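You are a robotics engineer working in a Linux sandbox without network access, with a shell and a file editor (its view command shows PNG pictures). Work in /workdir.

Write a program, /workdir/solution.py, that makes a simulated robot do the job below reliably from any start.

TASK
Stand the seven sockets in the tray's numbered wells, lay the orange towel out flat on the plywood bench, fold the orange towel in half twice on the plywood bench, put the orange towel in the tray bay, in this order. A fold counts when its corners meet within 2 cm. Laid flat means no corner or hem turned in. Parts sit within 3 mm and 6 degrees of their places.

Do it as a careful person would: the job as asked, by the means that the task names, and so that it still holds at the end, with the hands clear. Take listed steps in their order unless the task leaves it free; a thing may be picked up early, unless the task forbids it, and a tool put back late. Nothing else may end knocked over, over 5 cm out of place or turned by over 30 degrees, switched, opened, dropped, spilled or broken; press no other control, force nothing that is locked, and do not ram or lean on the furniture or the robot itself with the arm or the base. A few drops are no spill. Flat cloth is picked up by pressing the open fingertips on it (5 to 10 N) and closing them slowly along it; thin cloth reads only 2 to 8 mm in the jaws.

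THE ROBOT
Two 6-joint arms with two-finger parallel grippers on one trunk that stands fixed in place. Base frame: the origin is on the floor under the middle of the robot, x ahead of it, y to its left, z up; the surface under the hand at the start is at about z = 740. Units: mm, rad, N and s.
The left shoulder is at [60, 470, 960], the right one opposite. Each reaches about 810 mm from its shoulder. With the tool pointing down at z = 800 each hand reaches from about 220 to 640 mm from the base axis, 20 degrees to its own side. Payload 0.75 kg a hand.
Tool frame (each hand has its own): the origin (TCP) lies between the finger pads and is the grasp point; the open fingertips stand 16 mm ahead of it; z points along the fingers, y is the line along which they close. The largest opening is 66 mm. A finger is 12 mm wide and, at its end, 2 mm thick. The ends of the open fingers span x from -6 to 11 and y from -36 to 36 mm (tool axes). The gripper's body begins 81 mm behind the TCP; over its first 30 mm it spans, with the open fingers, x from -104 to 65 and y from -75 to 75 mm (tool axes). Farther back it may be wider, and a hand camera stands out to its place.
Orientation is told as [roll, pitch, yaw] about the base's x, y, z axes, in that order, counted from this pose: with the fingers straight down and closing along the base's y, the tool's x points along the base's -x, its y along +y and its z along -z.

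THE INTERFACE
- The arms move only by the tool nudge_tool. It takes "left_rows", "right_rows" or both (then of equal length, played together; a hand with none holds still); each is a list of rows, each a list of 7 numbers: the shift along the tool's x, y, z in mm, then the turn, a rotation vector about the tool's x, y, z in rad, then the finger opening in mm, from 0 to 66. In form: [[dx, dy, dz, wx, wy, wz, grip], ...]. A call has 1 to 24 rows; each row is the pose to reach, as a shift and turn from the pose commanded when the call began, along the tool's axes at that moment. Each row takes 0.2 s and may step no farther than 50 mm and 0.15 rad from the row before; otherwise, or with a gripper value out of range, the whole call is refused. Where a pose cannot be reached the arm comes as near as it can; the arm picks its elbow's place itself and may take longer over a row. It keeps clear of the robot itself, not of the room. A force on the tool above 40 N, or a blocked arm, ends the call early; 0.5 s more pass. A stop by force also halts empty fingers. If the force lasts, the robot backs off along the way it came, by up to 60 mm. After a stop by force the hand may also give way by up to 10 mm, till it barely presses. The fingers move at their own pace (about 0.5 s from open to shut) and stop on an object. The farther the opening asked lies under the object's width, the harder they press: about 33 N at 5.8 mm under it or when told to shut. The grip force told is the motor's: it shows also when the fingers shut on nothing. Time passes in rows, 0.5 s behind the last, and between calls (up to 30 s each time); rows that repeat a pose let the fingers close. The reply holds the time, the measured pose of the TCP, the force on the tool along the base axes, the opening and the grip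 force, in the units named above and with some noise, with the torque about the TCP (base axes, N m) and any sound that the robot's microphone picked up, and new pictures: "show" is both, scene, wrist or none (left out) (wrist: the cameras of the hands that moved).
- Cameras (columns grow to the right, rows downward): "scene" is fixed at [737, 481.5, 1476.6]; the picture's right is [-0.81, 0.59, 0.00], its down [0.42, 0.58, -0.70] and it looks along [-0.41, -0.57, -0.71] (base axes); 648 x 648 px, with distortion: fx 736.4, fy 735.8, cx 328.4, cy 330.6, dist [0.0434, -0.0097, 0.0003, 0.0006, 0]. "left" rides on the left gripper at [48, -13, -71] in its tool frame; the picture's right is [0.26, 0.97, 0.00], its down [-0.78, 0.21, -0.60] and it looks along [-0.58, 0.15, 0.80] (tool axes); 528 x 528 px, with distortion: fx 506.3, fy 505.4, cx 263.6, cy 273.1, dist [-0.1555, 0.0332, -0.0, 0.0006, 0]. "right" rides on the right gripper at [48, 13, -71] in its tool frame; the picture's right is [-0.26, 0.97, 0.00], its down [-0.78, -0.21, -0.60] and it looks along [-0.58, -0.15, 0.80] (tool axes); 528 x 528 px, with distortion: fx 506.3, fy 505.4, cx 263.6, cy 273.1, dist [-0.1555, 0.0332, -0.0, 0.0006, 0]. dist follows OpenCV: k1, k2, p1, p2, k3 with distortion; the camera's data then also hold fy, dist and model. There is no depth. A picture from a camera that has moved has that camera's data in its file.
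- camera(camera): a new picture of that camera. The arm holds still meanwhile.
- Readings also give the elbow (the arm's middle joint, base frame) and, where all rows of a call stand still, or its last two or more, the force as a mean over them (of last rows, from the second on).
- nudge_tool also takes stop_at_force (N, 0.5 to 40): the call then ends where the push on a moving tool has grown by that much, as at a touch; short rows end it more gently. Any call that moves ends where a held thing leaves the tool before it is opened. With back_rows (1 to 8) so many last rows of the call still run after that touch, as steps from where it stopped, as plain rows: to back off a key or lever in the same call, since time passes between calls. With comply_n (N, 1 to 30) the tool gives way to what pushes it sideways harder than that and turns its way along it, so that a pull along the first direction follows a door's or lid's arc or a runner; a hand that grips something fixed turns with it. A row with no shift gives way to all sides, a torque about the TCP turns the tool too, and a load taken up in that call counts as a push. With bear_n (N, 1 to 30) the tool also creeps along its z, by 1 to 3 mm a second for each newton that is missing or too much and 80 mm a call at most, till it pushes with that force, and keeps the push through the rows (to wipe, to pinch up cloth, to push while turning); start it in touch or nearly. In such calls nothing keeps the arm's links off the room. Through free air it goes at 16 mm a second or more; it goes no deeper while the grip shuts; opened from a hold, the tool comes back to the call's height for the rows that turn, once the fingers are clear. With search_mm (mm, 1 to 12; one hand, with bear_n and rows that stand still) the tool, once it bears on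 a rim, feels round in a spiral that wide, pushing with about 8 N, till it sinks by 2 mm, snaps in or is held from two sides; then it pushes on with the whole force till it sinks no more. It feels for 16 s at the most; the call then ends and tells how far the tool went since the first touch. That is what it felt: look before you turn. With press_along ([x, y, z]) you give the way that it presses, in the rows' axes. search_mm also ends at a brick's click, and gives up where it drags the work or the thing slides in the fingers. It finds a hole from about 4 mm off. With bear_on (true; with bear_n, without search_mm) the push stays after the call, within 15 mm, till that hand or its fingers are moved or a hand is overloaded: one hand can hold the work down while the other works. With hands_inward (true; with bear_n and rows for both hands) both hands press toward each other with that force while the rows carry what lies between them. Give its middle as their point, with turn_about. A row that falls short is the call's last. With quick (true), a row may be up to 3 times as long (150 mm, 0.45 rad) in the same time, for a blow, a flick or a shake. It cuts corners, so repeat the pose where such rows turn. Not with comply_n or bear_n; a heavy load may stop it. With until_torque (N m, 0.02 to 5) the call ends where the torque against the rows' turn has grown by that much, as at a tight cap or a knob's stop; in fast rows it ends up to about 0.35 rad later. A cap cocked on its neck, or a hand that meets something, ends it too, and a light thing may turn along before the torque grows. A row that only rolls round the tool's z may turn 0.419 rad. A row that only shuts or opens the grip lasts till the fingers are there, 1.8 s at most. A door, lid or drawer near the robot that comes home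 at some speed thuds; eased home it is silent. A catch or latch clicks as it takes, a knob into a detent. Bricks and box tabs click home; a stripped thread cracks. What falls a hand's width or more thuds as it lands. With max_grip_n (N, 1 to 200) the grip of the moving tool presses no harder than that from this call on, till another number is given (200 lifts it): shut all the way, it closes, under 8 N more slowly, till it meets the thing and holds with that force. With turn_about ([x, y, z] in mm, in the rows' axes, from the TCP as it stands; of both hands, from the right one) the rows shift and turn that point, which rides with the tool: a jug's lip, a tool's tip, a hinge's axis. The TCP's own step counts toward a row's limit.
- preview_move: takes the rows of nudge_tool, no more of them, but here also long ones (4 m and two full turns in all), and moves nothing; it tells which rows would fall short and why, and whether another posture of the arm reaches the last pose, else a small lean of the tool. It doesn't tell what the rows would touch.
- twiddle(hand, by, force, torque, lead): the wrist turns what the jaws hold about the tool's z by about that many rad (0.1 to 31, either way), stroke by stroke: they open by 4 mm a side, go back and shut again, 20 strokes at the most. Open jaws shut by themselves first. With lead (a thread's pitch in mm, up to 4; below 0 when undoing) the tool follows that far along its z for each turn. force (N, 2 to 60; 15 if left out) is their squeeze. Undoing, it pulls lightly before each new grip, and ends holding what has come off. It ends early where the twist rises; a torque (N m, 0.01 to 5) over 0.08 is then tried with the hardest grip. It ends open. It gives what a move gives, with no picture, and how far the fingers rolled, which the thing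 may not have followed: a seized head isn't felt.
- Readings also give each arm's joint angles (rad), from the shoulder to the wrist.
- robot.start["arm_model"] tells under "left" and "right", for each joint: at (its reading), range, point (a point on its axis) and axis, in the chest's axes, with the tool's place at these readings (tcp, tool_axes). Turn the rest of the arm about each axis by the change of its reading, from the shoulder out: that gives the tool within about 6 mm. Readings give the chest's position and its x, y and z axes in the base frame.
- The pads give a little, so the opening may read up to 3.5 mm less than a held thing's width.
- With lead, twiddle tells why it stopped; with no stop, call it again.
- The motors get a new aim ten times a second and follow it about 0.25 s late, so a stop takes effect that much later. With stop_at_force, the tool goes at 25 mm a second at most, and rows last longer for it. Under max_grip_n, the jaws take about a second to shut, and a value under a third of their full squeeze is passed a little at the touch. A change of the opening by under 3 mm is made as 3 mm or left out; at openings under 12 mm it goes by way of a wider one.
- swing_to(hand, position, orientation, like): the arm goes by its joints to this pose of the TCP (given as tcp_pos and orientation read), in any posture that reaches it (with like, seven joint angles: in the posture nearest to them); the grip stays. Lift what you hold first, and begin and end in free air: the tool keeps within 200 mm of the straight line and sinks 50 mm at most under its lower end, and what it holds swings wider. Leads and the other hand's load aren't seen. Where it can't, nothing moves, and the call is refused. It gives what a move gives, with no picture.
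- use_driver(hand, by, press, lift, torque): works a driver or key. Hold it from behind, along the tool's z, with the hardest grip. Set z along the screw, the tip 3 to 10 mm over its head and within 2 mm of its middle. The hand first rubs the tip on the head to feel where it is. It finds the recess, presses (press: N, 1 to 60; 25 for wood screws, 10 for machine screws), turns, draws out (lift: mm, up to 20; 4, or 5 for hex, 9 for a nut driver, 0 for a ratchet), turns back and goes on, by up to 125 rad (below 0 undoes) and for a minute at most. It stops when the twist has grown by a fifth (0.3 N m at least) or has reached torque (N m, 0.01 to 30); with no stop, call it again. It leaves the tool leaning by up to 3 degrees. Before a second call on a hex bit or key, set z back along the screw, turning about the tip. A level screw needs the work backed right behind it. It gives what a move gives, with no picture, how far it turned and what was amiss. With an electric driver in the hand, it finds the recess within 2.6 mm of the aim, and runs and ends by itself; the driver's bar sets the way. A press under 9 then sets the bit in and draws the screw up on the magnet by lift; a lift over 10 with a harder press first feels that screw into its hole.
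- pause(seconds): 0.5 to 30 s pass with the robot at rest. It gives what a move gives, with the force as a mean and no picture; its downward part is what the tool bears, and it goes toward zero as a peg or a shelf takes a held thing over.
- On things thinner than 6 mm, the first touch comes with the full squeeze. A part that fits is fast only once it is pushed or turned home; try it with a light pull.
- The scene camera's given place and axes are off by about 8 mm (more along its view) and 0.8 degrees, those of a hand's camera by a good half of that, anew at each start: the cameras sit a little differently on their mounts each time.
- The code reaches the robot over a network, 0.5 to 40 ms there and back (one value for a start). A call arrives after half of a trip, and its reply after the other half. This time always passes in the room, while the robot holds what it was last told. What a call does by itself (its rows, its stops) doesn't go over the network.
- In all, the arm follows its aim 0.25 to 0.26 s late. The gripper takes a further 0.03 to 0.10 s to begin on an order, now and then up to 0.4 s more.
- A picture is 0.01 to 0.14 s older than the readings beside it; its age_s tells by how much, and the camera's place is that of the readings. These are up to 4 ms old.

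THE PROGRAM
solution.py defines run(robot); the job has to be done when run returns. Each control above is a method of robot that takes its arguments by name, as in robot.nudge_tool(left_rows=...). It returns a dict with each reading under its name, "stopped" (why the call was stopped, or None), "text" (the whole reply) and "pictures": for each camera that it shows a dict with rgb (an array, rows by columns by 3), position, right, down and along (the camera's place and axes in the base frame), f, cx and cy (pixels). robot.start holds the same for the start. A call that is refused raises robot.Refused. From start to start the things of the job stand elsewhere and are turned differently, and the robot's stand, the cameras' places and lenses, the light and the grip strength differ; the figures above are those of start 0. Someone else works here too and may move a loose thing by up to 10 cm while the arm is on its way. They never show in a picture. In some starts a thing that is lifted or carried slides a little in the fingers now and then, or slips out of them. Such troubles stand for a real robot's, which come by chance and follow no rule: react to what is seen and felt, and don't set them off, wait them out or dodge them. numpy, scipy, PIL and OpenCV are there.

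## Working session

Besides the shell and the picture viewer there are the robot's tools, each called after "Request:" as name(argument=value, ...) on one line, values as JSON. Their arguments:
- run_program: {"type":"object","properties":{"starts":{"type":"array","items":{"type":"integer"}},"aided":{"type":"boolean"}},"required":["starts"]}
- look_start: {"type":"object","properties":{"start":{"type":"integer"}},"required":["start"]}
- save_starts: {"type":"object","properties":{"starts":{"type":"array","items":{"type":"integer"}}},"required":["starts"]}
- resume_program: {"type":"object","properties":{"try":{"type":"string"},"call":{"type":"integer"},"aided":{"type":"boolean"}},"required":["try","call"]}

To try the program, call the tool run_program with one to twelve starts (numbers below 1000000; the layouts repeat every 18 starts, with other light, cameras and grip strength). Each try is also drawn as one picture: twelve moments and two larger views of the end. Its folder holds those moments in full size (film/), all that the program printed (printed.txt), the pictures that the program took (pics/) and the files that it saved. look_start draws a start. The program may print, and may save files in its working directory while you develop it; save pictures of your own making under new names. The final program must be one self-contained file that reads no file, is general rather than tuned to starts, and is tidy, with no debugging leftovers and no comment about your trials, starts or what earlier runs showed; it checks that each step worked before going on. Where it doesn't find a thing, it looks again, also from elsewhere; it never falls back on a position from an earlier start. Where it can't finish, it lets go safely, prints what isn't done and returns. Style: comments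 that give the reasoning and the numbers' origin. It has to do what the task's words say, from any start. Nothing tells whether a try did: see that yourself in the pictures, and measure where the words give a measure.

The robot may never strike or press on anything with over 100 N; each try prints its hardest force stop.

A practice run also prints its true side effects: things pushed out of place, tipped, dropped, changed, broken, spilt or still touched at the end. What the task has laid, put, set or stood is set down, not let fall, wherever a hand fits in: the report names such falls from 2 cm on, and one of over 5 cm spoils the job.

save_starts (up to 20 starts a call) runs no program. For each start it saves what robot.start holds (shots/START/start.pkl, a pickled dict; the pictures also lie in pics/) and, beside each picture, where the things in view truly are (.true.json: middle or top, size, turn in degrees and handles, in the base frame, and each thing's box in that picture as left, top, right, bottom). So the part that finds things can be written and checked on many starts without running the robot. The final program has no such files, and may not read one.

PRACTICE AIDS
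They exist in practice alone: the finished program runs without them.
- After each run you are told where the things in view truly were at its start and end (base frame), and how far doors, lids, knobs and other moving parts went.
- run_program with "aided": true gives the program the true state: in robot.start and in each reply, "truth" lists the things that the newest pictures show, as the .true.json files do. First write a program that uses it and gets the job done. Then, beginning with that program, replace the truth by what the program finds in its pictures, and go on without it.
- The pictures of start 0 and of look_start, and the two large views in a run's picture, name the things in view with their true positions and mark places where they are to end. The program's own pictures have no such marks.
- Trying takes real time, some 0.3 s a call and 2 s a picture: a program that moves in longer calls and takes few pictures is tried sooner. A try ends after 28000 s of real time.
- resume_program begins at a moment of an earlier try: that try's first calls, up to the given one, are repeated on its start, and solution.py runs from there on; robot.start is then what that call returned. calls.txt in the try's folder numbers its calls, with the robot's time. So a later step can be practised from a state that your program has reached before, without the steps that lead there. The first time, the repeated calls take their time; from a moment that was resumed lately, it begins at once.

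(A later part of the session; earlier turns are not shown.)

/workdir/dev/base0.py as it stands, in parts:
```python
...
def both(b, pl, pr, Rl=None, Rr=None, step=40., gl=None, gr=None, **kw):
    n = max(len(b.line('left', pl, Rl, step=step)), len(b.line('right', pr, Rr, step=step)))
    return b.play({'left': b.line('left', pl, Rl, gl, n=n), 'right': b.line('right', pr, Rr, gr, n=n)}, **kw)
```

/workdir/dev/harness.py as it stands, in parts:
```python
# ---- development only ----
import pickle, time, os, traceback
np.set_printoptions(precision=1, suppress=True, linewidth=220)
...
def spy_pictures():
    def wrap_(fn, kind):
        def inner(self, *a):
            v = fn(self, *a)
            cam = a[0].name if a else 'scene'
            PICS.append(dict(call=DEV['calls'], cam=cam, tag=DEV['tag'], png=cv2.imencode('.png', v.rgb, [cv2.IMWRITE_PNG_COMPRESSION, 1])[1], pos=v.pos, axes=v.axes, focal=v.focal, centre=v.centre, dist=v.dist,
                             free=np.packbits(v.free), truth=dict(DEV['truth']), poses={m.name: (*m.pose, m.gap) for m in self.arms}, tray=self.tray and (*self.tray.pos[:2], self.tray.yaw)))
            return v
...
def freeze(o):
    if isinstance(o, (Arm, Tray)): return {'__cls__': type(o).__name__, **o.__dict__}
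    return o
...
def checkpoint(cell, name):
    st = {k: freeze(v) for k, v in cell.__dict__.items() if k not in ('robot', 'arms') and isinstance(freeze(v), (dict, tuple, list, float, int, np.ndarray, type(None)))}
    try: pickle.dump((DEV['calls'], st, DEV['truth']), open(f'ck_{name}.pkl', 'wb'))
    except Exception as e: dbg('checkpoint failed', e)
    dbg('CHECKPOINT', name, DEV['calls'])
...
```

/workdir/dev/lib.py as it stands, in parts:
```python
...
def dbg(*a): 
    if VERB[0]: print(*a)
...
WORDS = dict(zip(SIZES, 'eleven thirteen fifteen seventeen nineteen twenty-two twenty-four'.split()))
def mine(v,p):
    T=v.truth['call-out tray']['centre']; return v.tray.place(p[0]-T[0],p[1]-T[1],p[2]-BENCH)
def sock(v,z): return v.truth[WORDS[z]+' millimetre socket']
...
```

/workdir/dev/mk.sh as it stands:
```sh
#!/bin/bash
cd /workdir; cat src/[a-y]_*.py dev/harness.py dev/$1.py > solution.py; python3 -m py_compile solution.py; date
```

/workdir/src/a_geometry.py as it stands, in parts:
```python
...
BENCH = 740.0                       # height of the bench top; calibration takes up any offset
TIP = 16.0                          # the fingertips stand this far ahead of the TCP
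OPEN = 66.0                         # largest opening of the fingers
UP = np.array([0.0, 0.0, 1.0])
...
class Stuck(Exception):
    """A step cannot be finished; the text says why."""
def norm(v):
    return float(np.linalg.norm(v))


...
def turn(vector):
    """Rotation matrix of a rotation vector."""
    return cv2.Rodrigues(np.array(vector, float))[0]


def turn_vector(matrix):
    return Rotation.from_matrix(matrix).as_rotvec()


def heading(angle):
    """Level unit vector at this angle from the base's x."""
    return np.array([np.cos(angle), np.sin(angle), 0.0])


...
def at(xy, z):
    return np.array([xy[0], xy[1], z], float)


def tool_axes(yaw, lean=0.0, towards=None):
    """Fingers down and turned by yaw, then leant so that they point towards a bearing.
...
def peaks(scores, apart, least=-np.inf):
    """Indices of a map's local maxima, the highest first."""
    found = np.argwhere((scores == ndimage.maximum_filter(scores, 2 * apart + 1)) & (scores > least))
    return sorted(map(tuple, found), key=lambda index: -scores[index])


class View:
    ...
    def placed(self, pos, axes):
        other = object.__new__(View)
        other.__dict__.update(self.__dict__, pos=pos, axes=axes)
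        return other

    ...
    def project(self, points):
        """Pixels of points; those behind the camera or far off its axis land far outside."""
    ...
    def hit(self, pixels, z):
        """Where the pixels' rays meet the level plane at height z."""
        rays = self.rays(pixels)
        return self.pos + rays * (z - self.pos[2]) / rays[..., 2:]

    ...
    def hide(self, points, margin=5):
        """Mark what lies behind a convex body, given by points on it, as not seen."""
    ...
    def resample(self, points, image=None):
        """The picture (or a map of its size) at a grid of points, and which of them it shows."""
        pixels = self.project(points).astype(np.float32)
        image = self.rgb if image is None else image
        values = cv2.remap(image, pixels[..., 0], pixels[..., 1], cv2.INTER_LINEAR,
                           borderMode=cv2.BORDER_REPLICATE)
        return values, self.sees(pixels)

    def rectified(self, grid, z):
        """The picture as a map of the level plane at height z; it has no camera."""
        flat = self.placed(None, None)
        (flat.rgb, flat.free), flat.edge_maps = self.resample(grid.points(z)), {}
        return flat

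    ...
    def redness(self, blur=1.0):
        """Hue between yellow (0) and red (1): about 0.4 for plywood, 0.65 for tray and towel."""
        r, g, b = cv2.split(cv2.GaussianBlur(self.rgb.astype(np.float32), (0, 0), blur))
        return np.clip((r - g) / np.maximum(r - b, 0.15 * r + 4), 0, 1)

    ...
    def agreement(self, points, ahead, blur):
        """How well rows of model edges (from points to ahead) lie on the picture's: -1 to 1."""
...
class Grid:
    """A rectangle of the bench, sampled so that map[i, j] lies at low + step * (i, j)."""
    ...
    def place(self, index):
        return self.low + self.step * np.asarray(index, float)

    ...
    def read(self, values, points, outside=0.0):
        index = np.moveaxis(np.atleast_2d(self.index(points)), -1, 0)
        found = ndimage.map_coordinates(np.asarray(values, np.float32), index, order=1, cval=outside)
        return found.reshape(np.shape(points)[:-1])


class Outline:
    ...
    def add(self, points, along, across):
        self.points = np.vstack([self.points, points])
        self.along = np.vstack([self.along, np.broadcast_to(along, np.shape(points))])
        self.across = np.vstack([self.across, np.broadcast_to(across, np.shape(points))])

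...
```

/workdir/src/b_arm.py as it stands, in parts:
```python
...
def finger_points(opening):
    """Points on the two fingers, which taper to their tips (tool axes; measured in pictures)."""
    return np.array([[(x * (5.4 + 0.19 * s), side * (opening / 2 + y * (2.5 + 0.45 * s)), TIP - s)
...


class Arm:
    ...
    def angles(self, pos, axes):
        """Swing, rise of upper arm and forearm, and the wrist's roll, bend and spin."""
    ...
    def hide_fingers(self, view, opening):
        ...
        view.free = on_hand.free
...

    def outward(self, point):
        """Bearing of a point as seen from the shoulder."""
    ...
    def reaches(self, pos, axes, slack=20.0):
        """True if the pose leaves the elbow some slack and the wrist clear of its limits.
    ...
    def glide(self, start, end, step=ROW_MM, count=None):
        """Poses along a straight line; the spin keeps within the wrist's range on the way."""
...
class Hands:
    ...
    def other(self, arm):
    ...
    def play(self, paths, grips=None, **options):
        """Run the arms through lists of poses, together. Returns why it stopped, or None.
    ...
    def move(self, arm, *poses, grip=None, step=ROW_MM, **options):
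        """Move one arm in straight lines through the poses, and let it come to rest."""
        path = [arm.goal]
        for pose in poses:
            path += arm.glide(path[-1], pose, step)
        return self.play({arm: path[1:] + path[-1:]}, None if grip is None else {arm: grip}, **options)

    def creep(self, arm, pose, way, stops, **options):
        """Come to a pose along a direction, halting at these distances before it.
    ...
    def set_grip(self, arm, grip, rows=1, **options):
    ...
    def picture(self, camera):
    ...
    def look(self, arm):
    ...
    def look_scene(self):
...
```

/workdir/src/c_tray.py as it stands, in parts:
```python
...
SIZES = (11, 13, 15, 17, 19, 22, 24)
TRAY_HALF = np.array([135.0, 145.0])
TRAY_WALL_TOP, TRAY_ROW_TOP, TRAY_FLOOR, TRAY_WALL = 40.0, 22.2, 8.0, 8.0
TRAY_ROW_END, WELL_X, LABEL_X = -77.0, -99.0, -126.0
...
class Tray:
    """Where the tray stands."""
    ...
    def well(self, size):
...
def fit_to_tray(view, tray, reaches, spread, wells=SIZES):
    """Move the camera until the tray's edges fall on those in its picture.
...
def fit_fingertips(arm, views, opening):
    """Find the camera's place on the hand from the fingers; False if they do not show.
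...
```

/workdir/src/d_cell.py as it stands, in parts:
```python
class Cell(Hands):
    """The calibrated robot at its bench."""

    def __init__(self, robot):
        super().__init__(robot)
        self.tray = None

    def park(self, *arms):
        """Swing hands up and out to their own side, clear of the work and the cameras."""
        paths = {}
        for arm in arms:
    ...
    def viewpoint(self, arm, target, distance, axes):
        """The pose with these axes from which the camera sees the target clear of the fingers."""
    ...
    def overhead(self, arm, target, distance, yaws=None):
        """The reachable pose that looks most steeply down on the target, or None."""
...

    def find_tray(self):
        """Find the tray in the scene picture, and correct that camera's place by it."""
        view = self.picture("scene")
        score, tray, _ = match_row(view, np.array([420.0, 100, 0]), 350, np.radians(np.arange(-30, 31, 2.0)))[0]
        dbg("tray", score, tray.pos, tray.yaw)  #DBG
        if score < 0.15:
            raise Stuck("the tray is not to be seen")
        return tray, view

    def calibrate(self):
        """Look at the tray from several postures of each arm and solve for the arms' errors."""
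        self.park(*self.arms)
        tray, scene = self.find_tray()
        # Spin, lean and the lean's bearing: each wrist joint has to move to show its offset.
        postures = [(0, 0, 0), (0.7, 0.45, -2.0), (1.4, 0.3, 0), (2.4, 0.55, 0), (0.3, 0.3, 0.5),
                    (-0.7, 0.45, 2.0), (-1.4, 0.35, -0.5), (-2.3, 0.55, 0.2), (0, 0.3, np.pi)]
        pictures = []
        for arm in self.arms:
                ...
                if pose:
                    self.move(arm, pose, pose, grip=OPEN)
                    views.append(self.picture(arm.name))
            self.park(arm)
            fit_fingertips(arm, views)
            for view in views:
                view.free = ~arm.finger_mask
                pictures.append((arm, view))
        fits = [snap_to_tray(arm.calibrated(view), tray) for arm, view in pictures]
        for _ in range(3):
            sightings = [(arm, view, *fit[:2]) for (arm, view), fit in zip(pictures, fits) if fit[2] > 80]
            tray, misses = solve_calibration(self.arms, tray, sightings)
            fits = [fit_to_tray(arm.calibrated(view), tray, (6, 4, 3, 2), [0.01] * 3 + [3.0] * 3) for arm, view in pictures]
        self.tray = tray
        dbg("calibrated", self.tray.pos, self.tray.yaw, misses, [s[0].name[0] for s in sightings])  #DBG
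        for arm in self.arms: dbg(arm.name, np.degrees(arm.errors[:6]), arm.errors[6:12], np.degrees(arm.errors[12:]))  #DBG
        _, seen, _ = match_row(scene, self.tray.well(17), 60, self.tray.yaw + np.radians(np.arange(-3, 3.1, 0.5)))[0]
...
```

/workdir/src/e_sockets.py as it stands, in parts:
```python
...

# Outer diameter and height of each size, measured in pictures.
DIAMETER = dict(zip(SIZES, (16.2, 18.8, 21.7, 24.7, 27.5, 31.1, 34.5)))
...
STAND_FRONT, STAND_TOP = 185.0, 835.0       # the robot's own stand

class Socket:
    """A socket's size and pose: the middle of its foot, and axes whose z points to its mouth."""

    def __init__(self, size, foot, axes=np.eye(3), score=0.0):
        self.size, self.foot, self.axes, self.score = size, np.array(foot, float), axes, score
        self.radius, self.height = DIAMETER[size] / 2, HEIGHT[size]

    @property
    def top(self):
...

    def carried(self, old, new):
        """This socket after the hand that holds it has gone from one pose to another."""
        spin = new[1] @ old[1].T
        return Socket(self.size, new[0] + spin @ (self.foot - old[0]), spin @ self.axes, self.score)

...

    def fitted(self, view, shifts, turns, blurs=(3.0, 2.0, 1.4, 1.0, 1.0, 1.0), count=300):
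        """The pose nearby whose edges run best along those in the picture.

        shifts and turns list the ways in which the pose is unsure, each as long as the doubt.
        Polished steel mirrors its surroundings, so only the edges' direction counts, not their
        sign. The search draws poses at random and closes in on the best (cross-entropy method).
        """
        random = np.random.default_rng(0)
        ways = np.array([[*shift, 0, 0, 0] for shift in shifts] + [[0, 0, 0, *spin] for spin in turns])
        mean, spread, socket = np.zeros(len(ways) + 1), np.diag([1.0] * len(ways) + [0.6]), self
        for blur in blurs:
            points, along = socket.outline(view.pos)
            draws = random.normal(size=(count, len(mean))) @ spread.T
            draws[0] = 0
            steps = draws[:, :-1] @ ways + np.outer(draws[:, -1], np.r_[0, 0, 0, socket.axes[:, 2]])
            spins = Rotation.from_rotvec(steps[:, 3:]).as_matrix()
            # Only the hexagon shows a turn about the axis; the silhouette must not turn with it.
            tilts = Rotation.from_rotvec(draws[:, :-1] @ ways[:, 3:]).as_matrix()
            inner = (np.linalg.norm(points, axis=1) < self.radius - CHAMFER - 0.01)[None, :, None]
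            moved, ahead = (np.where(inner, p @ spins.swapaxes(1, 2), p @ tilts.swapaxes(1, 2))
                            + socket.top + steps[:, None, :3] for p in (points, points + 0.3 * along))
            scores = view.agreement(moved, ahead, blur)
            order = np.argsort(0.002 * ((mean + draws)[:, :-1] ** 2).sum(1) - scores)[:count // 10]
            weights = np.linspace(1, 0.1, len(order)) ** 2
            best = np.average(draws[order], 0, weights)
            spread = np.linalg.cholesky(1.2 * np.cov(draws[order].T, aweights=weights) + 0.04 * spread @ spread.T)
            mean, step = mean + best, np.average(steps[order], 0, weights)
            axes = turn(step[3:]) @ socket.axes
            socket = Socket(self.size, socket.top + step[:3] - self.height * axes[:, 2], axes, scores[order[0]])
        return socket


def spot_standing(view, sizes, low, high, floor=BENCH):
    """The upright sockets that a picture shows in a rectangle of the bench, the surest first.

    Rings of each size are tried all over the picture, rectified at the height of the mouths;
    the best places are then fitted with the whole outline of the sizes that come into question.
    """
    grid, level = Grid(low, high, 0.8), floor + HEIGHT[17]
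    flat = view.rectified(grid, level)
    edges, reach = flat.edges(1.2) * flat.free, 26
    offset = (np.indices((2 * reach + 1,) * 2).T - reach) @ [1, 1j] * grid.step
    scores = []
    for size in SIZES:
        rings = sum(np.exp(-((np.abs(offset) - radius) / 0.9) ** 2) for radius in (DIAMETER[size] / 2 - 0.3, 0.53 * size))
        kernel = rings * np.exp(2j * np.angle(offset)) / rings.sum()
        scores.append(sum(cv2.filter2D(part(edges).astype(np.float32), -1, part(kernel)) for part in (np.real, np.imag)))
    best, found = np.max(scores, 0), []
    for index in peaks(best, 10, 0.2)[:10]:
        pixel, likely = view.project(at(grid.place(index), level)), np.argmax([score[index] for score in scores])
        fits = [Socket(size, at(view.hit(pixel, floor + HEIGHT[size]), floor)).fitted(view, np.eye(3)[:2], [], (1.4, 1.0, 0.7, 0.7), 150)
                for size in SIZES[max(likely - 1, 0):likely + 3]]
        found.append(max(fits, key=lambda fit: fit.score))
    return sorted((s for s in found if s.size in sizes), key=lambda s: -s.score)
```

```bash
cd /workdir; python3 - <<'E'
s=open('src/e_sockets.py').read()
a=s.index('# Outer diameter'); b=s.index('class Socket:')
s=s[:a]+'''# Outer diameter and height of each size, measured in pictures; a well is 1.8 mm wider.
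DIAMETER = dict(zip(SIZES, (16.2, 18.8, 21.7, 24.7, 27.5, 31.1, 34.5)))
HEIGHT = dict(zip(SIZES, (37.0, 38.0, 39.0, 40.0, 42.0, 43.0, 45.0)))
CHAMFER, WELL_DEPTH = 1.0, 14.2
# Fingertips over the socket's foot. A deep grasp keeps the socket from pivoting on the pads,
# and still brings it to within 4 mm of the well's floor.
GRASP_HEIGHT = 12.0
TRAVEL = BENCH + 70.0       # clears seated sockets (53 mm over the bench) and the heap of cloth
SURE = 0.52                 # edge agreement: sockets reach 0.6 to 0.8, clutter 0.4


'''+s[b:]
s=s.replace("def fitted(self, view, shifts, turns, blurs=(3.0, 2.0, 1.4, 1.0, 1.0, 1.0), count=300):","def fitted(self, view, shifts, turns=(), blurs=(0.8, 0.55, 0.4, 0.28, 0.25, 0.25), count=300):")
s=s.replace("""            scores = view.agreement(moved, ahead, blur)
""","""            pixels = blur * view.focal[0] / norm(self.top - view.pos)
            scores = view.agreement(moved, ahead, 2 ** (np.clip(round(2 * np.log2(pixels)), -1, 6) / 2))
""")
s=s.replace("""        sign. The search draws poses at random and closes in on the best (cross-entropy method).
""","""        sign. The search draws poses at random and closes in on the best (cross-entropy method),
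        in a picture blurred by fewer millimetres in each round.
""")
s=s.replace('''    def carried(self''','''    def body(self):
        """Points round the foot and the mouth."""
        ring = self.radius * np.array([heading(angle) for angle in np.arange(12) * np.pi / 6]) @ self.axes.T
        return np.vstack([self.foot + ring, self.top + ring])

    def distance(self, points):
        """How far points lie outside the socket."""
        local = (points - self.foot) @ self.axes
        return np.maximum(np.linalg.norm(local[..., :2], axis=-1) - self.radius,
                          np.abs(local[..., 2] - self.height / 2) - self.height / 2)

    def grasp(self, yaw, lean):
        """The tool's pose, with yaw and lean in the socket's own axes, that centres it on the pads."""
        axes = tool_axes(yaw, lean)
        ahead = np.clip(11 * np.tan(lean), 5.5 - self.radius, self.radius - 5.5) - 1.5
        tip = (GRASP_HEIGHT + 7 * np.sin(abs(lean))) * UP + ahead * heading(yaw)
        return self.foot + self.axes @ (tip - TIP * axes[:, 2]), self.axes @ axes

    def carried(self''')
a=s.index('def spot_standing')
s=s[:a]+'''def spot_standing(view, tray, near, reach):
    """The upright sockets that a picture shows on the bench round a point.

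    Rings of each size are tried all over the picture, rectified at the height of the mouths;
    the best places are then fitted with the whole outline of the sizes that come into question.
    """
    grid, level = Grid(near[:2] - reach, near[:2] + reach, 0.8), BENCH + HEIGHT[17]
    flat = view.rectified(grid, level)
    edges = flat.edges(1.2) * flat.free
    offset = (np.indices((53, 53)).T - 26) @ [1, 1j] * grid.step
    scores = []
    for size in SIZES:
        rings = sum(np.exp(-((np.abs(offset) - radius) / 0.9) ** 2) for radius in (DIAMETER[size] / 2 - 0.3, 0.53 * size))
        kernel = rings * np.exp(2j * np.angle(offset)) / rings.sum()
        scores.append(sum(cv2.filter2D(part(edges).astype(np.float32), -1, part(kernel)) for part in (np.real, np.imag)))
    found = []
    for index in peaks(np.max(scores, 0) * (tray.distance(grid.points(level)) > 4), 10, 0.25)[:10]:
        pixel, likely = view.project(at(grid.place(index), level)), np.argmax([score[index] for score in scores])
        guesses = [Socket(size, at(view.hit(pixel, BENCH + HEIGHT[size]), BENCH)) for size in SIZES[max(likely - 1, 0):likely + 3]]
        best = max((guess.fitted(view, np.diag([1, 1, 0.5]), count=200) for guess in guesses), key=lambda fit: fit.score)
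        if best.score > SURE:
            found.append(best)
    return found


class SocketWork(Cell):
    """Finds the sockets and stands each in its well."""

    def __init__(self, robot):
        super().__init__(robot)
        self.loose = []         # sockets known to be outside their wells
        self.seated = set()     # sizes seen standing in their wells
        self.cloth = []         # points of the bench seen covered by the towel

    def in_well(self, size):
        return Socket(size, self.tray.well(size) - WELL_DEPTH * UP)

    def obstacles(self, without=None):
        return [s for s in self.loose if s is not without] + [self.in_well(size) for size in self.seated]

    # ---- finding ----

    def remember(self, sockets):
        """Note sightings; of two at one place the surer stands."""
        for socket in sockets:
            same = [s for s in self.loose if norm(s.foot + s.top - socket.foot - socket.top) < 30]
            if all(socket.score > s.score for s in same):
                self.loose = [s for s in self.loose if s not in same] + [socket]

    def survey(self, first=None):
        """Look down on the bench, place after place, until all loose sockets are found."""
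        strip = [self.tray.place(-170, y, 30) for y in (130, -30, -190, -350)]
        wider = [self.tray.place(x, y, 30) for x, y in ((-190, 270), (-200, 50), (-200, -110), (-60, -260), (-150, -480),
                                                        (30, 0), (-30, 230), (80, -260), (60, -450))]
        self.loose, self.cloth = [], []
        for target in ([] if first is None else [at(first, BENCH + 30)]) + strip + wider:
            arm = self.look_down(target, 330)
            if arm:
                view = self.look(arm)
                self.remember(spot_standing(view, self.tray, target, 190))
                places = Grid(target - 190, target + 190, 6).points(BENCH + 10)
                red, seen = view.resample(places, view.redness(2))
                self.cloth += list(places[seen & (red > 0.55) & (self.tray.distance(places) > 30)])
                dbg("survey", target, [(s.size, s.foot[:2].round(1), round(s.score, 2)) for s in self.loose])  #DBG
            if len(self.loose) + len(self.seated) >= len(SIZES):
                return

    def close_look(self, arm, socket):
        """The socket as seen from just behind the grasp, or None if it is no longer there."""
        view = self.look(arm)
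        seen = spot_standing(view, self.tray, socket.foot, 45)
        seen = [s for s in seen if norm(s.foot - socket.foot) < 12]
        return max(seen, key=lambda s: s.score, default=None)

    # ---- planning ----

    def clearance(self, pose, opening, others):
        """How far the hand in this pose keeps from bench, tray, robot's stand, cloth and sockets."""
        body = [(x, y, z) for x in (-104, -20, 65) for y in (-75, 0, 75) for z in (-81, -111)] + [(75, 0, -55)]
        points = pose[0] + np.vstack([*finger_points(opening), body]) @ pose[1].T
        local = self.tray.local(points)
        # Heights are held better than places, so they count threefold.
        wall = (local[:, 0] > 110) | ((np.abs(local[:, 1]) > TRAY_HALF[1] - TRAY_WALL - 4) & (local[:, 0] > TRAY_ROW_END - 4))
        top = np.where(wall, TRAY_WALL_TOP, np.where(local[:, 0] < TRAY_ROW_END + 4, TRAY_ROW_TOP - 3, TRAY_FLOOR))
        gaps = [np.maximum(self.tray.distance(points), 3 * (local[:, 2] - top)), 3 * local[:, 2],
                np.maximum(points[:, 0] - STAND_FRONT, points[:, 2] - STAND_TOP)]
        gaps += [s.distance(points) for s in others]
        if self.cloth:      # cloth gives way, so it only has to stay out from between the fingers
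            cloth = (np.array(self.cloth) - pose[0]) @ pose[1]
            gaps.append(4 + 0.4 * np.maximum(np.maximum(np.abs(cloth[:, 0]) - 8, np.abs(cloth[:, 1]) - opening / 2), 0))
        return min(gap.min() for gap in gaps)

    def best_grasp(self, arm, socket, lean, spare, others):
        """Cost, yaw and pose of the roomiest grasp with this lean."""
        best = (np.inf, None, None)
        for yaw in np.arange(48) * np.pi / 24:
            pos, axes = socket.grasp(yaw, lean)
            if axes[2, 2] < -0.6 and arm.reaches(pos, axes) and arm.reaches(pos + 70 * UP, axes, 10):
                cost = 0.5 * abs(arm.angles(pos, axes)[5])
                if cost < best[0]:
                    cost += 0.12 * max(8 - self.clearance((pos, axes), 2 * socket.radius + spare, others), 0) ** 2
                    best = min(best, (cost, yaw, (pos, axes)), key=lambda option: option[0])
        return best

    def plan(self, socket, goal):
        """The cheapest way to make socket into goal: cost, arm, and the tool's pose at both."""
        others, best = self.obstacles(socket), (np.inf, None, None, None)
        for lean in np.arange(0, 0.61, 0.1):
            for arm in self.arms:
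                if 8 * lean ** 2 < best[0]:
                    start, end = (self.best_grasp(arm, s, lean, spare, others) for s, spare in ((socket, 14), (goal, 10)))
                    best = min(best, (start[0] + end[0] + 8 * lean ** 2, arm, start[2], end[2]), key=lambda option: option[0])
        return best

    def stopover(self, socket):
        """A free place on the bench from which the socket can go on to its well."""
        places = [self.tray.place(x, y - self.tray.pos[1], 0) for x in (-205, -180) for y in range(-150, 151, 25)]
        for foot in sorted(places, key=lambda place: abs(place[1])):
            goal = Socket(socket.size, foot)
            if all(s.distance(foot + 10 * UP) > goal.radius + 18 for s in self.obstacles(socket)):
                if self.plan(socket, goal)[0] + self.plan(goal, self.in_well(socket.size))[0] < 10:
                    return goal
        return None

    # ---- handling ----

    def pick(self, arm, socket, pose):
        """Grasp the socket; True if the fingers' gap fits its size (the pads give by 3.5 mm)."""
        miss = self.creep(arm, pose, pose[1][:, 2], (42, 22, 8, 0), grip=2 * socket.radius + 14)
        for _ in range(2):
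            if norm(miss) > 2.5:
                miss = self.creep(arm, pose, UP, (0,))
        dbg("pick miss", miss)  #DBG
        if norm(miss) < 5:
            self.set_grip(arm, 0, rows=2)
            if -4.0 < arm.gap - 2 * socket.radius < 0.5:
                return True
        self.let_go(arm, 2 * socket.radius + 14)
        return False

    def let_go(self, arm, opening):
        """Open the fingers and draw them back along their length."""
        self.set_grip(arm, opening, rows=2)
        pos, axes = arm.goal
        self.move(arm, (pos + axes[:, 2] * 70 / axes[2, 2], axes), step=18)

    def look_in_hand(self, arm, expected):
        """Measure how the socket sits in the fingers. Returns it, or None, and the picture."""
        view, (x, y, z) = self.look(arm), arm.pose[1].T
        bare = view.placed(view.pos, view.axes)
        bare.free = np.ones_like(view.free)
        held = expected.fitted(bare, [2 * x, 1.5 * y, 2 * z], [0.03 * x, 0.06 * y])
        if held.score < 0.6:        # it has slid or pivoted on the pads
            guesses = [Socket(held.size, arm.tip + turn(pivot * y) @ (expected.foot - arm.tip) + slide * z, turn(pivot * y) @ expected.axes)
                       for slide in (-4, 0, 5, 10, 15) for pivot in (-0.4, -0.2, 0, 0.2, 0.4)]
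            held = max((guess.fitted(bare, [3 * x, 1.5 * y, 3 * z], [0.03 * x, 0.1 * y], (1.2, 0.8, 0.55, 0.4, 0.28), 200)
                        for guess in guesses), key=lambda fit: fit.score)
        held = held.fitted(bare, [0.5 * x, 0.4 * y, 0.5 * z], [0.012 * x, 0.02 * y], (0.28, 0.25, 0.2, 0.2))
        dbg("in hand", held.score, "foot", arm.pose[1].T @ (held.foot - arm.tip), "change", arm.pose[1].T @ (held.foot - expected.foot), np.degrees(held.tilt))  #DBG
        return held if held.score > SURE else None, view

    def follow_tray(self, view, hidden):
        """Correct the tray's place by a close picture; False if it is not about where it was."""
        for socket in hidden:
            view.hide(socket.body(), 4)
        fitted, _, agree = fit_to_tray(view, self.tray, (14, 9, 6, 4, 3), [0.002, 0.002, 0.012, 3, 3, 0.5])
        if agree < 14:
            return False
        back = view.axes.T @ fitted.axes
        pivot = self.tray.well(hidden[0].size)
        moved = Tray(0, 0, self.tray.yaw + turn_vector(back)[2])
        moved.pos[:2] = (view.pos + back @ (pivot - fitted.pos) - moved.axes @ self.tray.local(pivot))[:2]
        dbg("tray", agree, moved.well(hidden[0].size) - pivot, np.degrees(moved.yaw - self.tray.yaw))  #DBG
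        self.tray = moved
        return True

    def sink(self, arm, held, axes):
        """Feel the held socket into its well with the tool turned to axes; True once it is in.

        Every move leaves the wrist about a millimetre off, which is all the play there is. So
        the foot is kept pressed on the rim by some 3 N (the arm yields 1 mm to a newton) and
        steered by the readings, in a widening spiral, until it sinks. Harder, it would pivot
        between the pads or drag the tray.
        """
        well, (pos, now) = self.tray.well(held.size), arm.pose
        hold = now.T @ (held.foot - pos)
        enough = min(WELL_DEPTH, (axes @ (TIP * UP - hold))[2] - 5.5 * abs(axes[2, 0])) - 3
        self.creep(arm, (well + 2 * UP - axes @ hold, axes), -UP, (32, 18, 8, 3, 0))
        lag, push, last = (arm.goal[0] - arm.pose[0])[2], 3.0, -np.inf
        for step in range(18):
            pos, now = arm.pose
            miss = well - pos - now @ hold
            dbg("   sink", step, miss)  #DBG
            if miss[2] > enough:
                return True
            if miss[2] > 2:     # inside: the wall steers, and only its friction has to be overcome
                push, steer = push + 1.5 if miss[2] < last + 1 else 3.5, 0.3 * miss
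            else:
                push, steer = 3.0, 0.8 * (miss + 0.16 * max(step - 5, 0) * heading(2.0 * step))
            if push > 9:
                break
            last = miss[2]
            self.play({arm: [(at(arm.goal[0] + steer, pos[2] + lag - push), arm.goal[1])]})
        return False

    def seat(self, arm, held, pose):
        """Bring the held socket over its well and stand it there. False if it is lost or will not go in."""
        axes = pose[1]
        for _ in range(5):
            hold = arm.pose[1].T @ (held.foot - arm.pose[0])
            # Looking from behind the grasp shows the well's rim beside the socket's foot.
            over = self.tray.well(held.size) - axes @ hold + axes[:, 2] * (TRAVEL - 3 - BENCH - TRAY_ROW_TOP) / axes[2, 2]
            before = arm.pose
            self.move(arm, (at(arm.goal[0], max(arm.goal[0][2], over[2] + 8)), arm.goal[1]), (over + 8 * UP, axes), (over, axes), step=30)
            if arm.gap < held.radius:
                return False
            held, view = self.look_in_hand(arm, held.carried(before, arm.pose))
            if held is None:
                return False
            self.follow_tray(view, [held] + self.obstacles())
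            before = arm.pose
            axes = turn(np.cross(held.axes[:, 2], UP)) @ before[1]
            if self.sink(arm, held, axes):
                self.let_go(arm, 2 * held.radius + 10)
                return True
            held = held.carried(before, arm.pose)
        return False

    def set_down(self, arm, held, goal, pose):
        """Put the held socket on the bench."""
        before = arm.pose
        over = pose[0] + (TRAVEL - BENCH) * UP
        self.move(arm, (at(arm.goal[0], over[2]), arm.goal[1]), (over, pose[1]), step=30)
        if arm.gap > held.radius:
            held = self.look_in_hand(arm, held.carried(before, arm.pose))[0] or held.carried(before, arm.pose)
            axes = turn(np.cross(held.axes[:, 2], goal.axes[:, 2])) @ arm.pose[1]
            self.creep(arm, (goal.foot - axes @ arm.pose[1].T @ (held.foot - arm.pose[0]), axes), -UP, (30, 12, 3, -2))
            self.let_go(arm, 2 * held.radius + 14)
            self.loose.append(goal)

    def check_well(self, arm, size):
        """True if the hand's camera shows the socket standing on the floor of its well."""
        self.set_grip(arm, OPEN)
        view, wanted = self.look(arm), self.in_well(size)
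        seen = wanted.fitted(view, np.diag([1.5, 1.5, 2]), 0.03 * np.eye(3)[:2])
        dbg("check", size, seen.score, seen.top - wanted.top, np.degrees(seen.tilt))  #DBG
        return seen.score > 0.45 and norm(seen.top - wanted.top) < 3

    def transfer(self, socket):
        """Take one socket a step nearer to its well. False if things are not as believed."""
        for _ in range(3):
            goal = self.in_well(socket.size)
            cost, arm, start, end = self.plan(socket, goal)
            if cost > 6:
                goal = self.stopover(socket) or goal
                cost, arm, start, end = self.plan(socket, goal)
            dbg("TRANSFER", socket.size, socket.foot, "to", goal.foot, cost, arm and arm.name)  #DBG
            if arm is None:
                return False
            self.park(self.other(arm))
            self.travel(arm, (start[0] + start[1][:, 2] * 62 / start[1][2, 2], start[1]), grip=OPEN)
            seen = self.close_look(arm, socket)
            dbg("close", seen and (seen.size, seen.foot - socket.foot, seen.score))  #DBG
            if seen is None:
                return False
            self.loose.remove(socket)
            if seen.size == socket.size and norm(seen.foot - socket.foot) < 4:
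                break
            self.loose.append(seen)
            socket = seen
        else:
            return False
        if not self.pick(arm, seen, (start[0] + at(seen.foot - socket.foot, 0), start[1])):
            return False
        if self.tray.distance(goal.foot) > 0:
            self.set_down(arm, seen, goal, end)
            return goal in self.loose
        if self.seat(arm, seen, end) and self.check_well(arm, seen.size):
            self.seated.add(seen.size)
            return True
        return False

    def stand_sockets(self):
        self.survey()
        for _ in range(4 * len(SIZES)):
            if len(self.seated) == len(SIZES):
                return
            if not self.loose:
                break
            # The roomiest first: each one gone makes room for the rest.
            socket = min(self.loose, key=lambda s: self.plan(s, self.in_well(s.size))[0])
            if not self.transfer(socket):
                self.survey(socket.foot)
        raise Stuck(f"sockets not in their wells: {sorted(set(SIZES) - self.seated)}")
'''
open('src/e_sockets.py','w').write(s)

s=open('src/d_cell.py').read()
s=s.replace("\n\nclass Cell(Hands):","\n\nSTAND_FRONT, STAND_TOP = 185.0, 835.0       # the robot's own stand, measured in pictures\n\n\nclass Cell(Hands):")
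s=s.replace('''    def find_tray(self''','''    def travel(self, arm, pose, **options):
        """Go to a pose by a way that passes over all that stands on the bench."""
        (pos, axes), high = arm.goal, BENCH + 115
        corners = [(at(pos, high), axes)] * bool(pos[2] < high) + [(at(pose[0], high), pose[1])] * bool(pose[0][2] < high)
        return self.move(arm, *corners, pose, pose, **options)

    def look_down(self, target, distance):
        """Bring the nearer hand's camera over a point. Returns that arm, or None."""
        for arm in sorted(self.arms, key=lambda arm: norm(arm.shoulder - target)):
            pose = self.overhead(arm, target, distance)
            if pose:
                self.park(self.other(arm))
                self.travel(arm, pose, grip=OPEN)
                return arm
        return None

    def find_tray(self''')
a=s.index("    def calibrate(self):"); b=s.index("        fits = [snap_to_tray")
s=s[:a]+'''    def tour(self, arm, tray, opening):
        """Pictures of the tray from postures in which each wrist joint shows its offset."""
        views = []
        for spin, lean, towards in ((0, 0, 0), (0.7, 0.45, -2.0), (1.4, 0.3, 0), (2.4, 0.55, 0), (0.3, 0.3, 0.5),
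                                    (-0.7, 0.45, 2.0), (-1.4, 0.35, -0.5), (-2.3, 0.55, 0.2), (0, 0.3, np.pi)):
            poses = (self.viewpoint(arm, target, distance, tool_axes(out + spin * arm.side, lean, out + towards * arm.side))
                     for along in (0, 50, 100) for distance in (270, 330, 400)
                     for target in [tray.place(-70, along * arm.side, 20)] for out in [arm.outward(target)])
            pose = next((pose for pose in poses if pose), None)
            if pose:
                self.travel(arm, pose, grip=opening)
                views.append(self.picture(arm.name))
        self.park(arm)
        return views

    def calibrate(self):
        """Look at the tray from several postures of each arm and solve for the arms' errors."""
        self.park(*self.arms)
        tray, scene = self.find_tray()
        pictures = []
        for arm in self.arms:
            for opening in (OPEN, 40.0):    # wide open, a finger may lie outside the picture
                views = self.tour(arm, tray, opening)
                if fit_fingertips(arm, views, opening):
                    break
            else:
                raise Stuck(f"the {arm.name} camera does not show its fingers")
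            pictures += [(arm, arm.hide_fingers(view, opening)) for view in views]
'''+s[b:]
open('src/d_cell.py','w').write(s)
s=open('src/b_arm.py').read()
s=s.replace('''        for pose in poses:
            path += arm.glide(path[-1], pose, step)
        return self.play({arm: path[1:] + path[-1:]}''','''        for pose in poses:
            path += arm.glide(path[-1], pose, step)
        return self.play({arm: path[1:] + path[-1:]}''')
open('src/b_arm.py','w').write(s)
E
cat > dev/e6.py <<'E'
def report_sockets(c):
    c.look_scene()
    T = DEV['truth']['call-out tray']; tr = Tray(*T['centre'][:2], np.radians(T['yaw'] + 90))
    out = []
    for z in SIZES:
        t = sock(z); e = np.array(t['centre']) - (tr.well(z) + (HEIGHT[z] / 2 - WELL_DEPTH) * UP)
        out.append(f"{z}:{norm(e):.1f}/{t.get('tilt')}")
    dbg('SOCKETS', ' '.join(out), T['centre'], T['yaw']); print('SOCKETS', ' '.join(out))
def experiment(robot):
    c = SocketWork(robot); c.calibrate(); checkpoint(c, 'cal')
    try: c.stand_sockets()
    except Stuck as e: dbg('STUCK', e)
    c.park(*c.arms); checkpoint(c, 'sockets'); report_sockets(c)
E
python3 - <<'E'
s=open('/workdir/dev/harness.py').read()
s=s.replace("isinstance(freeze(v), (dict, tuple, list, float, int, np.ndarray, type(None)))}","isinstance(freeze(v), (dict, tuple, list, set, float, int, np.ndarray, type(None))) and k not in ('loose',)}")
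s=s.replace("v = fn(self, *a)\n","v = fn(self, *a); DEV['tag'] = sys._getframe(1).f_code.co_name\n").replace("import pickle, time, os, traceback","import pickle, time, os, traceback, sys")
open('/workdir/dev/harness.py','w').write(s)
E
dev/mk.sh e6; cd dev; cat > s4.py <<'E'
from lib import *
for st in (5,7,11,16):
    for v in views(f'009_start{st}'):
        if v.tag[:3] not in ('sur','pre'): continue
        t0=time.time(); c=v.hit(np.array([264,210.]),780)
        F=spot_standing(v,v.tray,c,190) if v.tag=='survey' else spot_standing(v,v.tray,mine(v,sock(v,int(v.tag[-2:]))['centre']),45)
        T={z:mine(v,sock(v,z)['centre']) for z in SIZES if WORDS[z]+' millimetre socket' in v.truth}
        out=[]
        for s in F:
            z=min(T,key=lambda z:norm((T[z]-s.foot)[:2])); d=norm((T[z]-s.foot)[:2])
            out.append((f'{s.size}' if z==s.size else f'{s.size}!{z}')+f':{s.score:.2f}/{d:.1f}/{s.foot[2]-740:.1f}' if d<8 else f'(x{s.score:.2f})')
        print(st,v.tag,' '.join(out),round(time.time()-t0,1),end=' | ')
    print()
E
python3 s4.py
```

```text
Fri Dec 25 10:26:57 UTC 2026
5 survey 24:0.75/0.6/-0.1 1.1 | 5 survey 22:0.76/0.7/0.0 11:0.68/0.9/0.0 24:0.72/0.4/-0.1 1.0 | 5 survey 15:0.69/0.6/-0.1 19:0.76/0.3/-0.1 13:0.75/0.3/-0.3 22:0.70/0.2/-0.1 1.1 | 5 survey 17:0.74/0.3/-0.0 15:0.68/1.0/0.1 1.1 | 5 pre11 11:0.72/2.0/0.2 0.5 | 5 pre13 13:0.68/0.8/-0.4 0.8 | 5 pre15 15:0.67/0.1/0.2 0.6 | 5 pre17 17:0.66/0.6/0.4 0.8 | 5 pre19  0.1 | 5 pre22  0.3 | 5 pre24  0.1 | 
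7 survey 13:0.76/0.9/0.0 1.1 | 7 survey 11:0.73/0.7/-0.1 22:0.73/0.3/-0.1 24:0.68/0.3/-0.1 1.1 | 7 survey 15:0.79/0.4/0.2 11:0.71/0.5/-0.1 22:0.70/0.3/-0.1 19:0.60/0.7/-0.1 1.1 | 7 survey 17:0.69/0.1/-0.2 19:0.70/0.1/0.1 1.2 | 7 pre11 11:0.69/0.6/-0.2 0.8 | 7 pre13 13:0.74/1.0/-0.4 0.7 | 7 pre15 15:0.74/1.2/-0.0 0.7 | 7 pre17 17:0.70/1.2/0.1 0.8 | 7 pre19 19:0.68/1.9/-0.2 0.5 | 7 pre22 (x0.71) 0.7 | 7 pre24  0.4 | 
11 survey 24:0.75/1.8/-0.2 1.0 | 11 survey 11:0.72/1.2/-0.1 13:0.73/2.1/0.0 22:0.74/1.0/0.1 1.0 | 11 survey 17:0.79/1.0/0.1 15:0.80/0.8/0.2 11:0.72/0.4/-0.1 13:0.66/0.7/-0.3 19:0.76/0.5/-0.0 1.1 | 11 survey  1.2 | 11 pre11 11:0.73/0.6/-0.1 17:0.74/1.0/0.3 0.7 | 11 pre13 13:0.70/1.6/-0.2 0.8 | 11 pre15 15:0.70/0.7/0.1 17:0.59/1.2/0.1 1.0 | 11 pre17 17:0.79/1.9/0.2 0.6 | 11 pre19 19:0.72/1.7/-0.2 0.4 | 11 pre22 22:0.76/0.9/-0.1 0.6 | 11 pre24 24:0.74/0.6/-0.5 0.8 | 
16 survey 22:0.69/1.6/-0.1 1.2 | 16 survey 11!13:0.73/0.5/-0.0 11:0.70/0.7/-0.1 24:0.77/0.4/-0.1 22:0.61/1.1/0.1 19:0.55/1.4/-0.1 1.0 | 16 survey 11:0.74/0.8/-0.1 17:0.77/0.2/-0.1 19:0.73/0.6/-0.1 1.2 | 16 survey 15:0.74/2.0/0.0 19:0.62/2.5/-0.1 1.2 | 16 pre11 11:0.66/1.5/-0.3 0.4 | 16 pre13 13:0.74/2.0/0.2 1.0 | 16 pre15 15:0.66/1.0/0.1 1.0 | 16 pre17 17:0.71/2.2/0.0 0.6 | 16 pre19 19:0.69/6.0/-0.2 0.3 | 16 pre22 (x0.72) 1.0 | 16 pre24 24:0.69/6.9/-0.5 0.3 | 
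```

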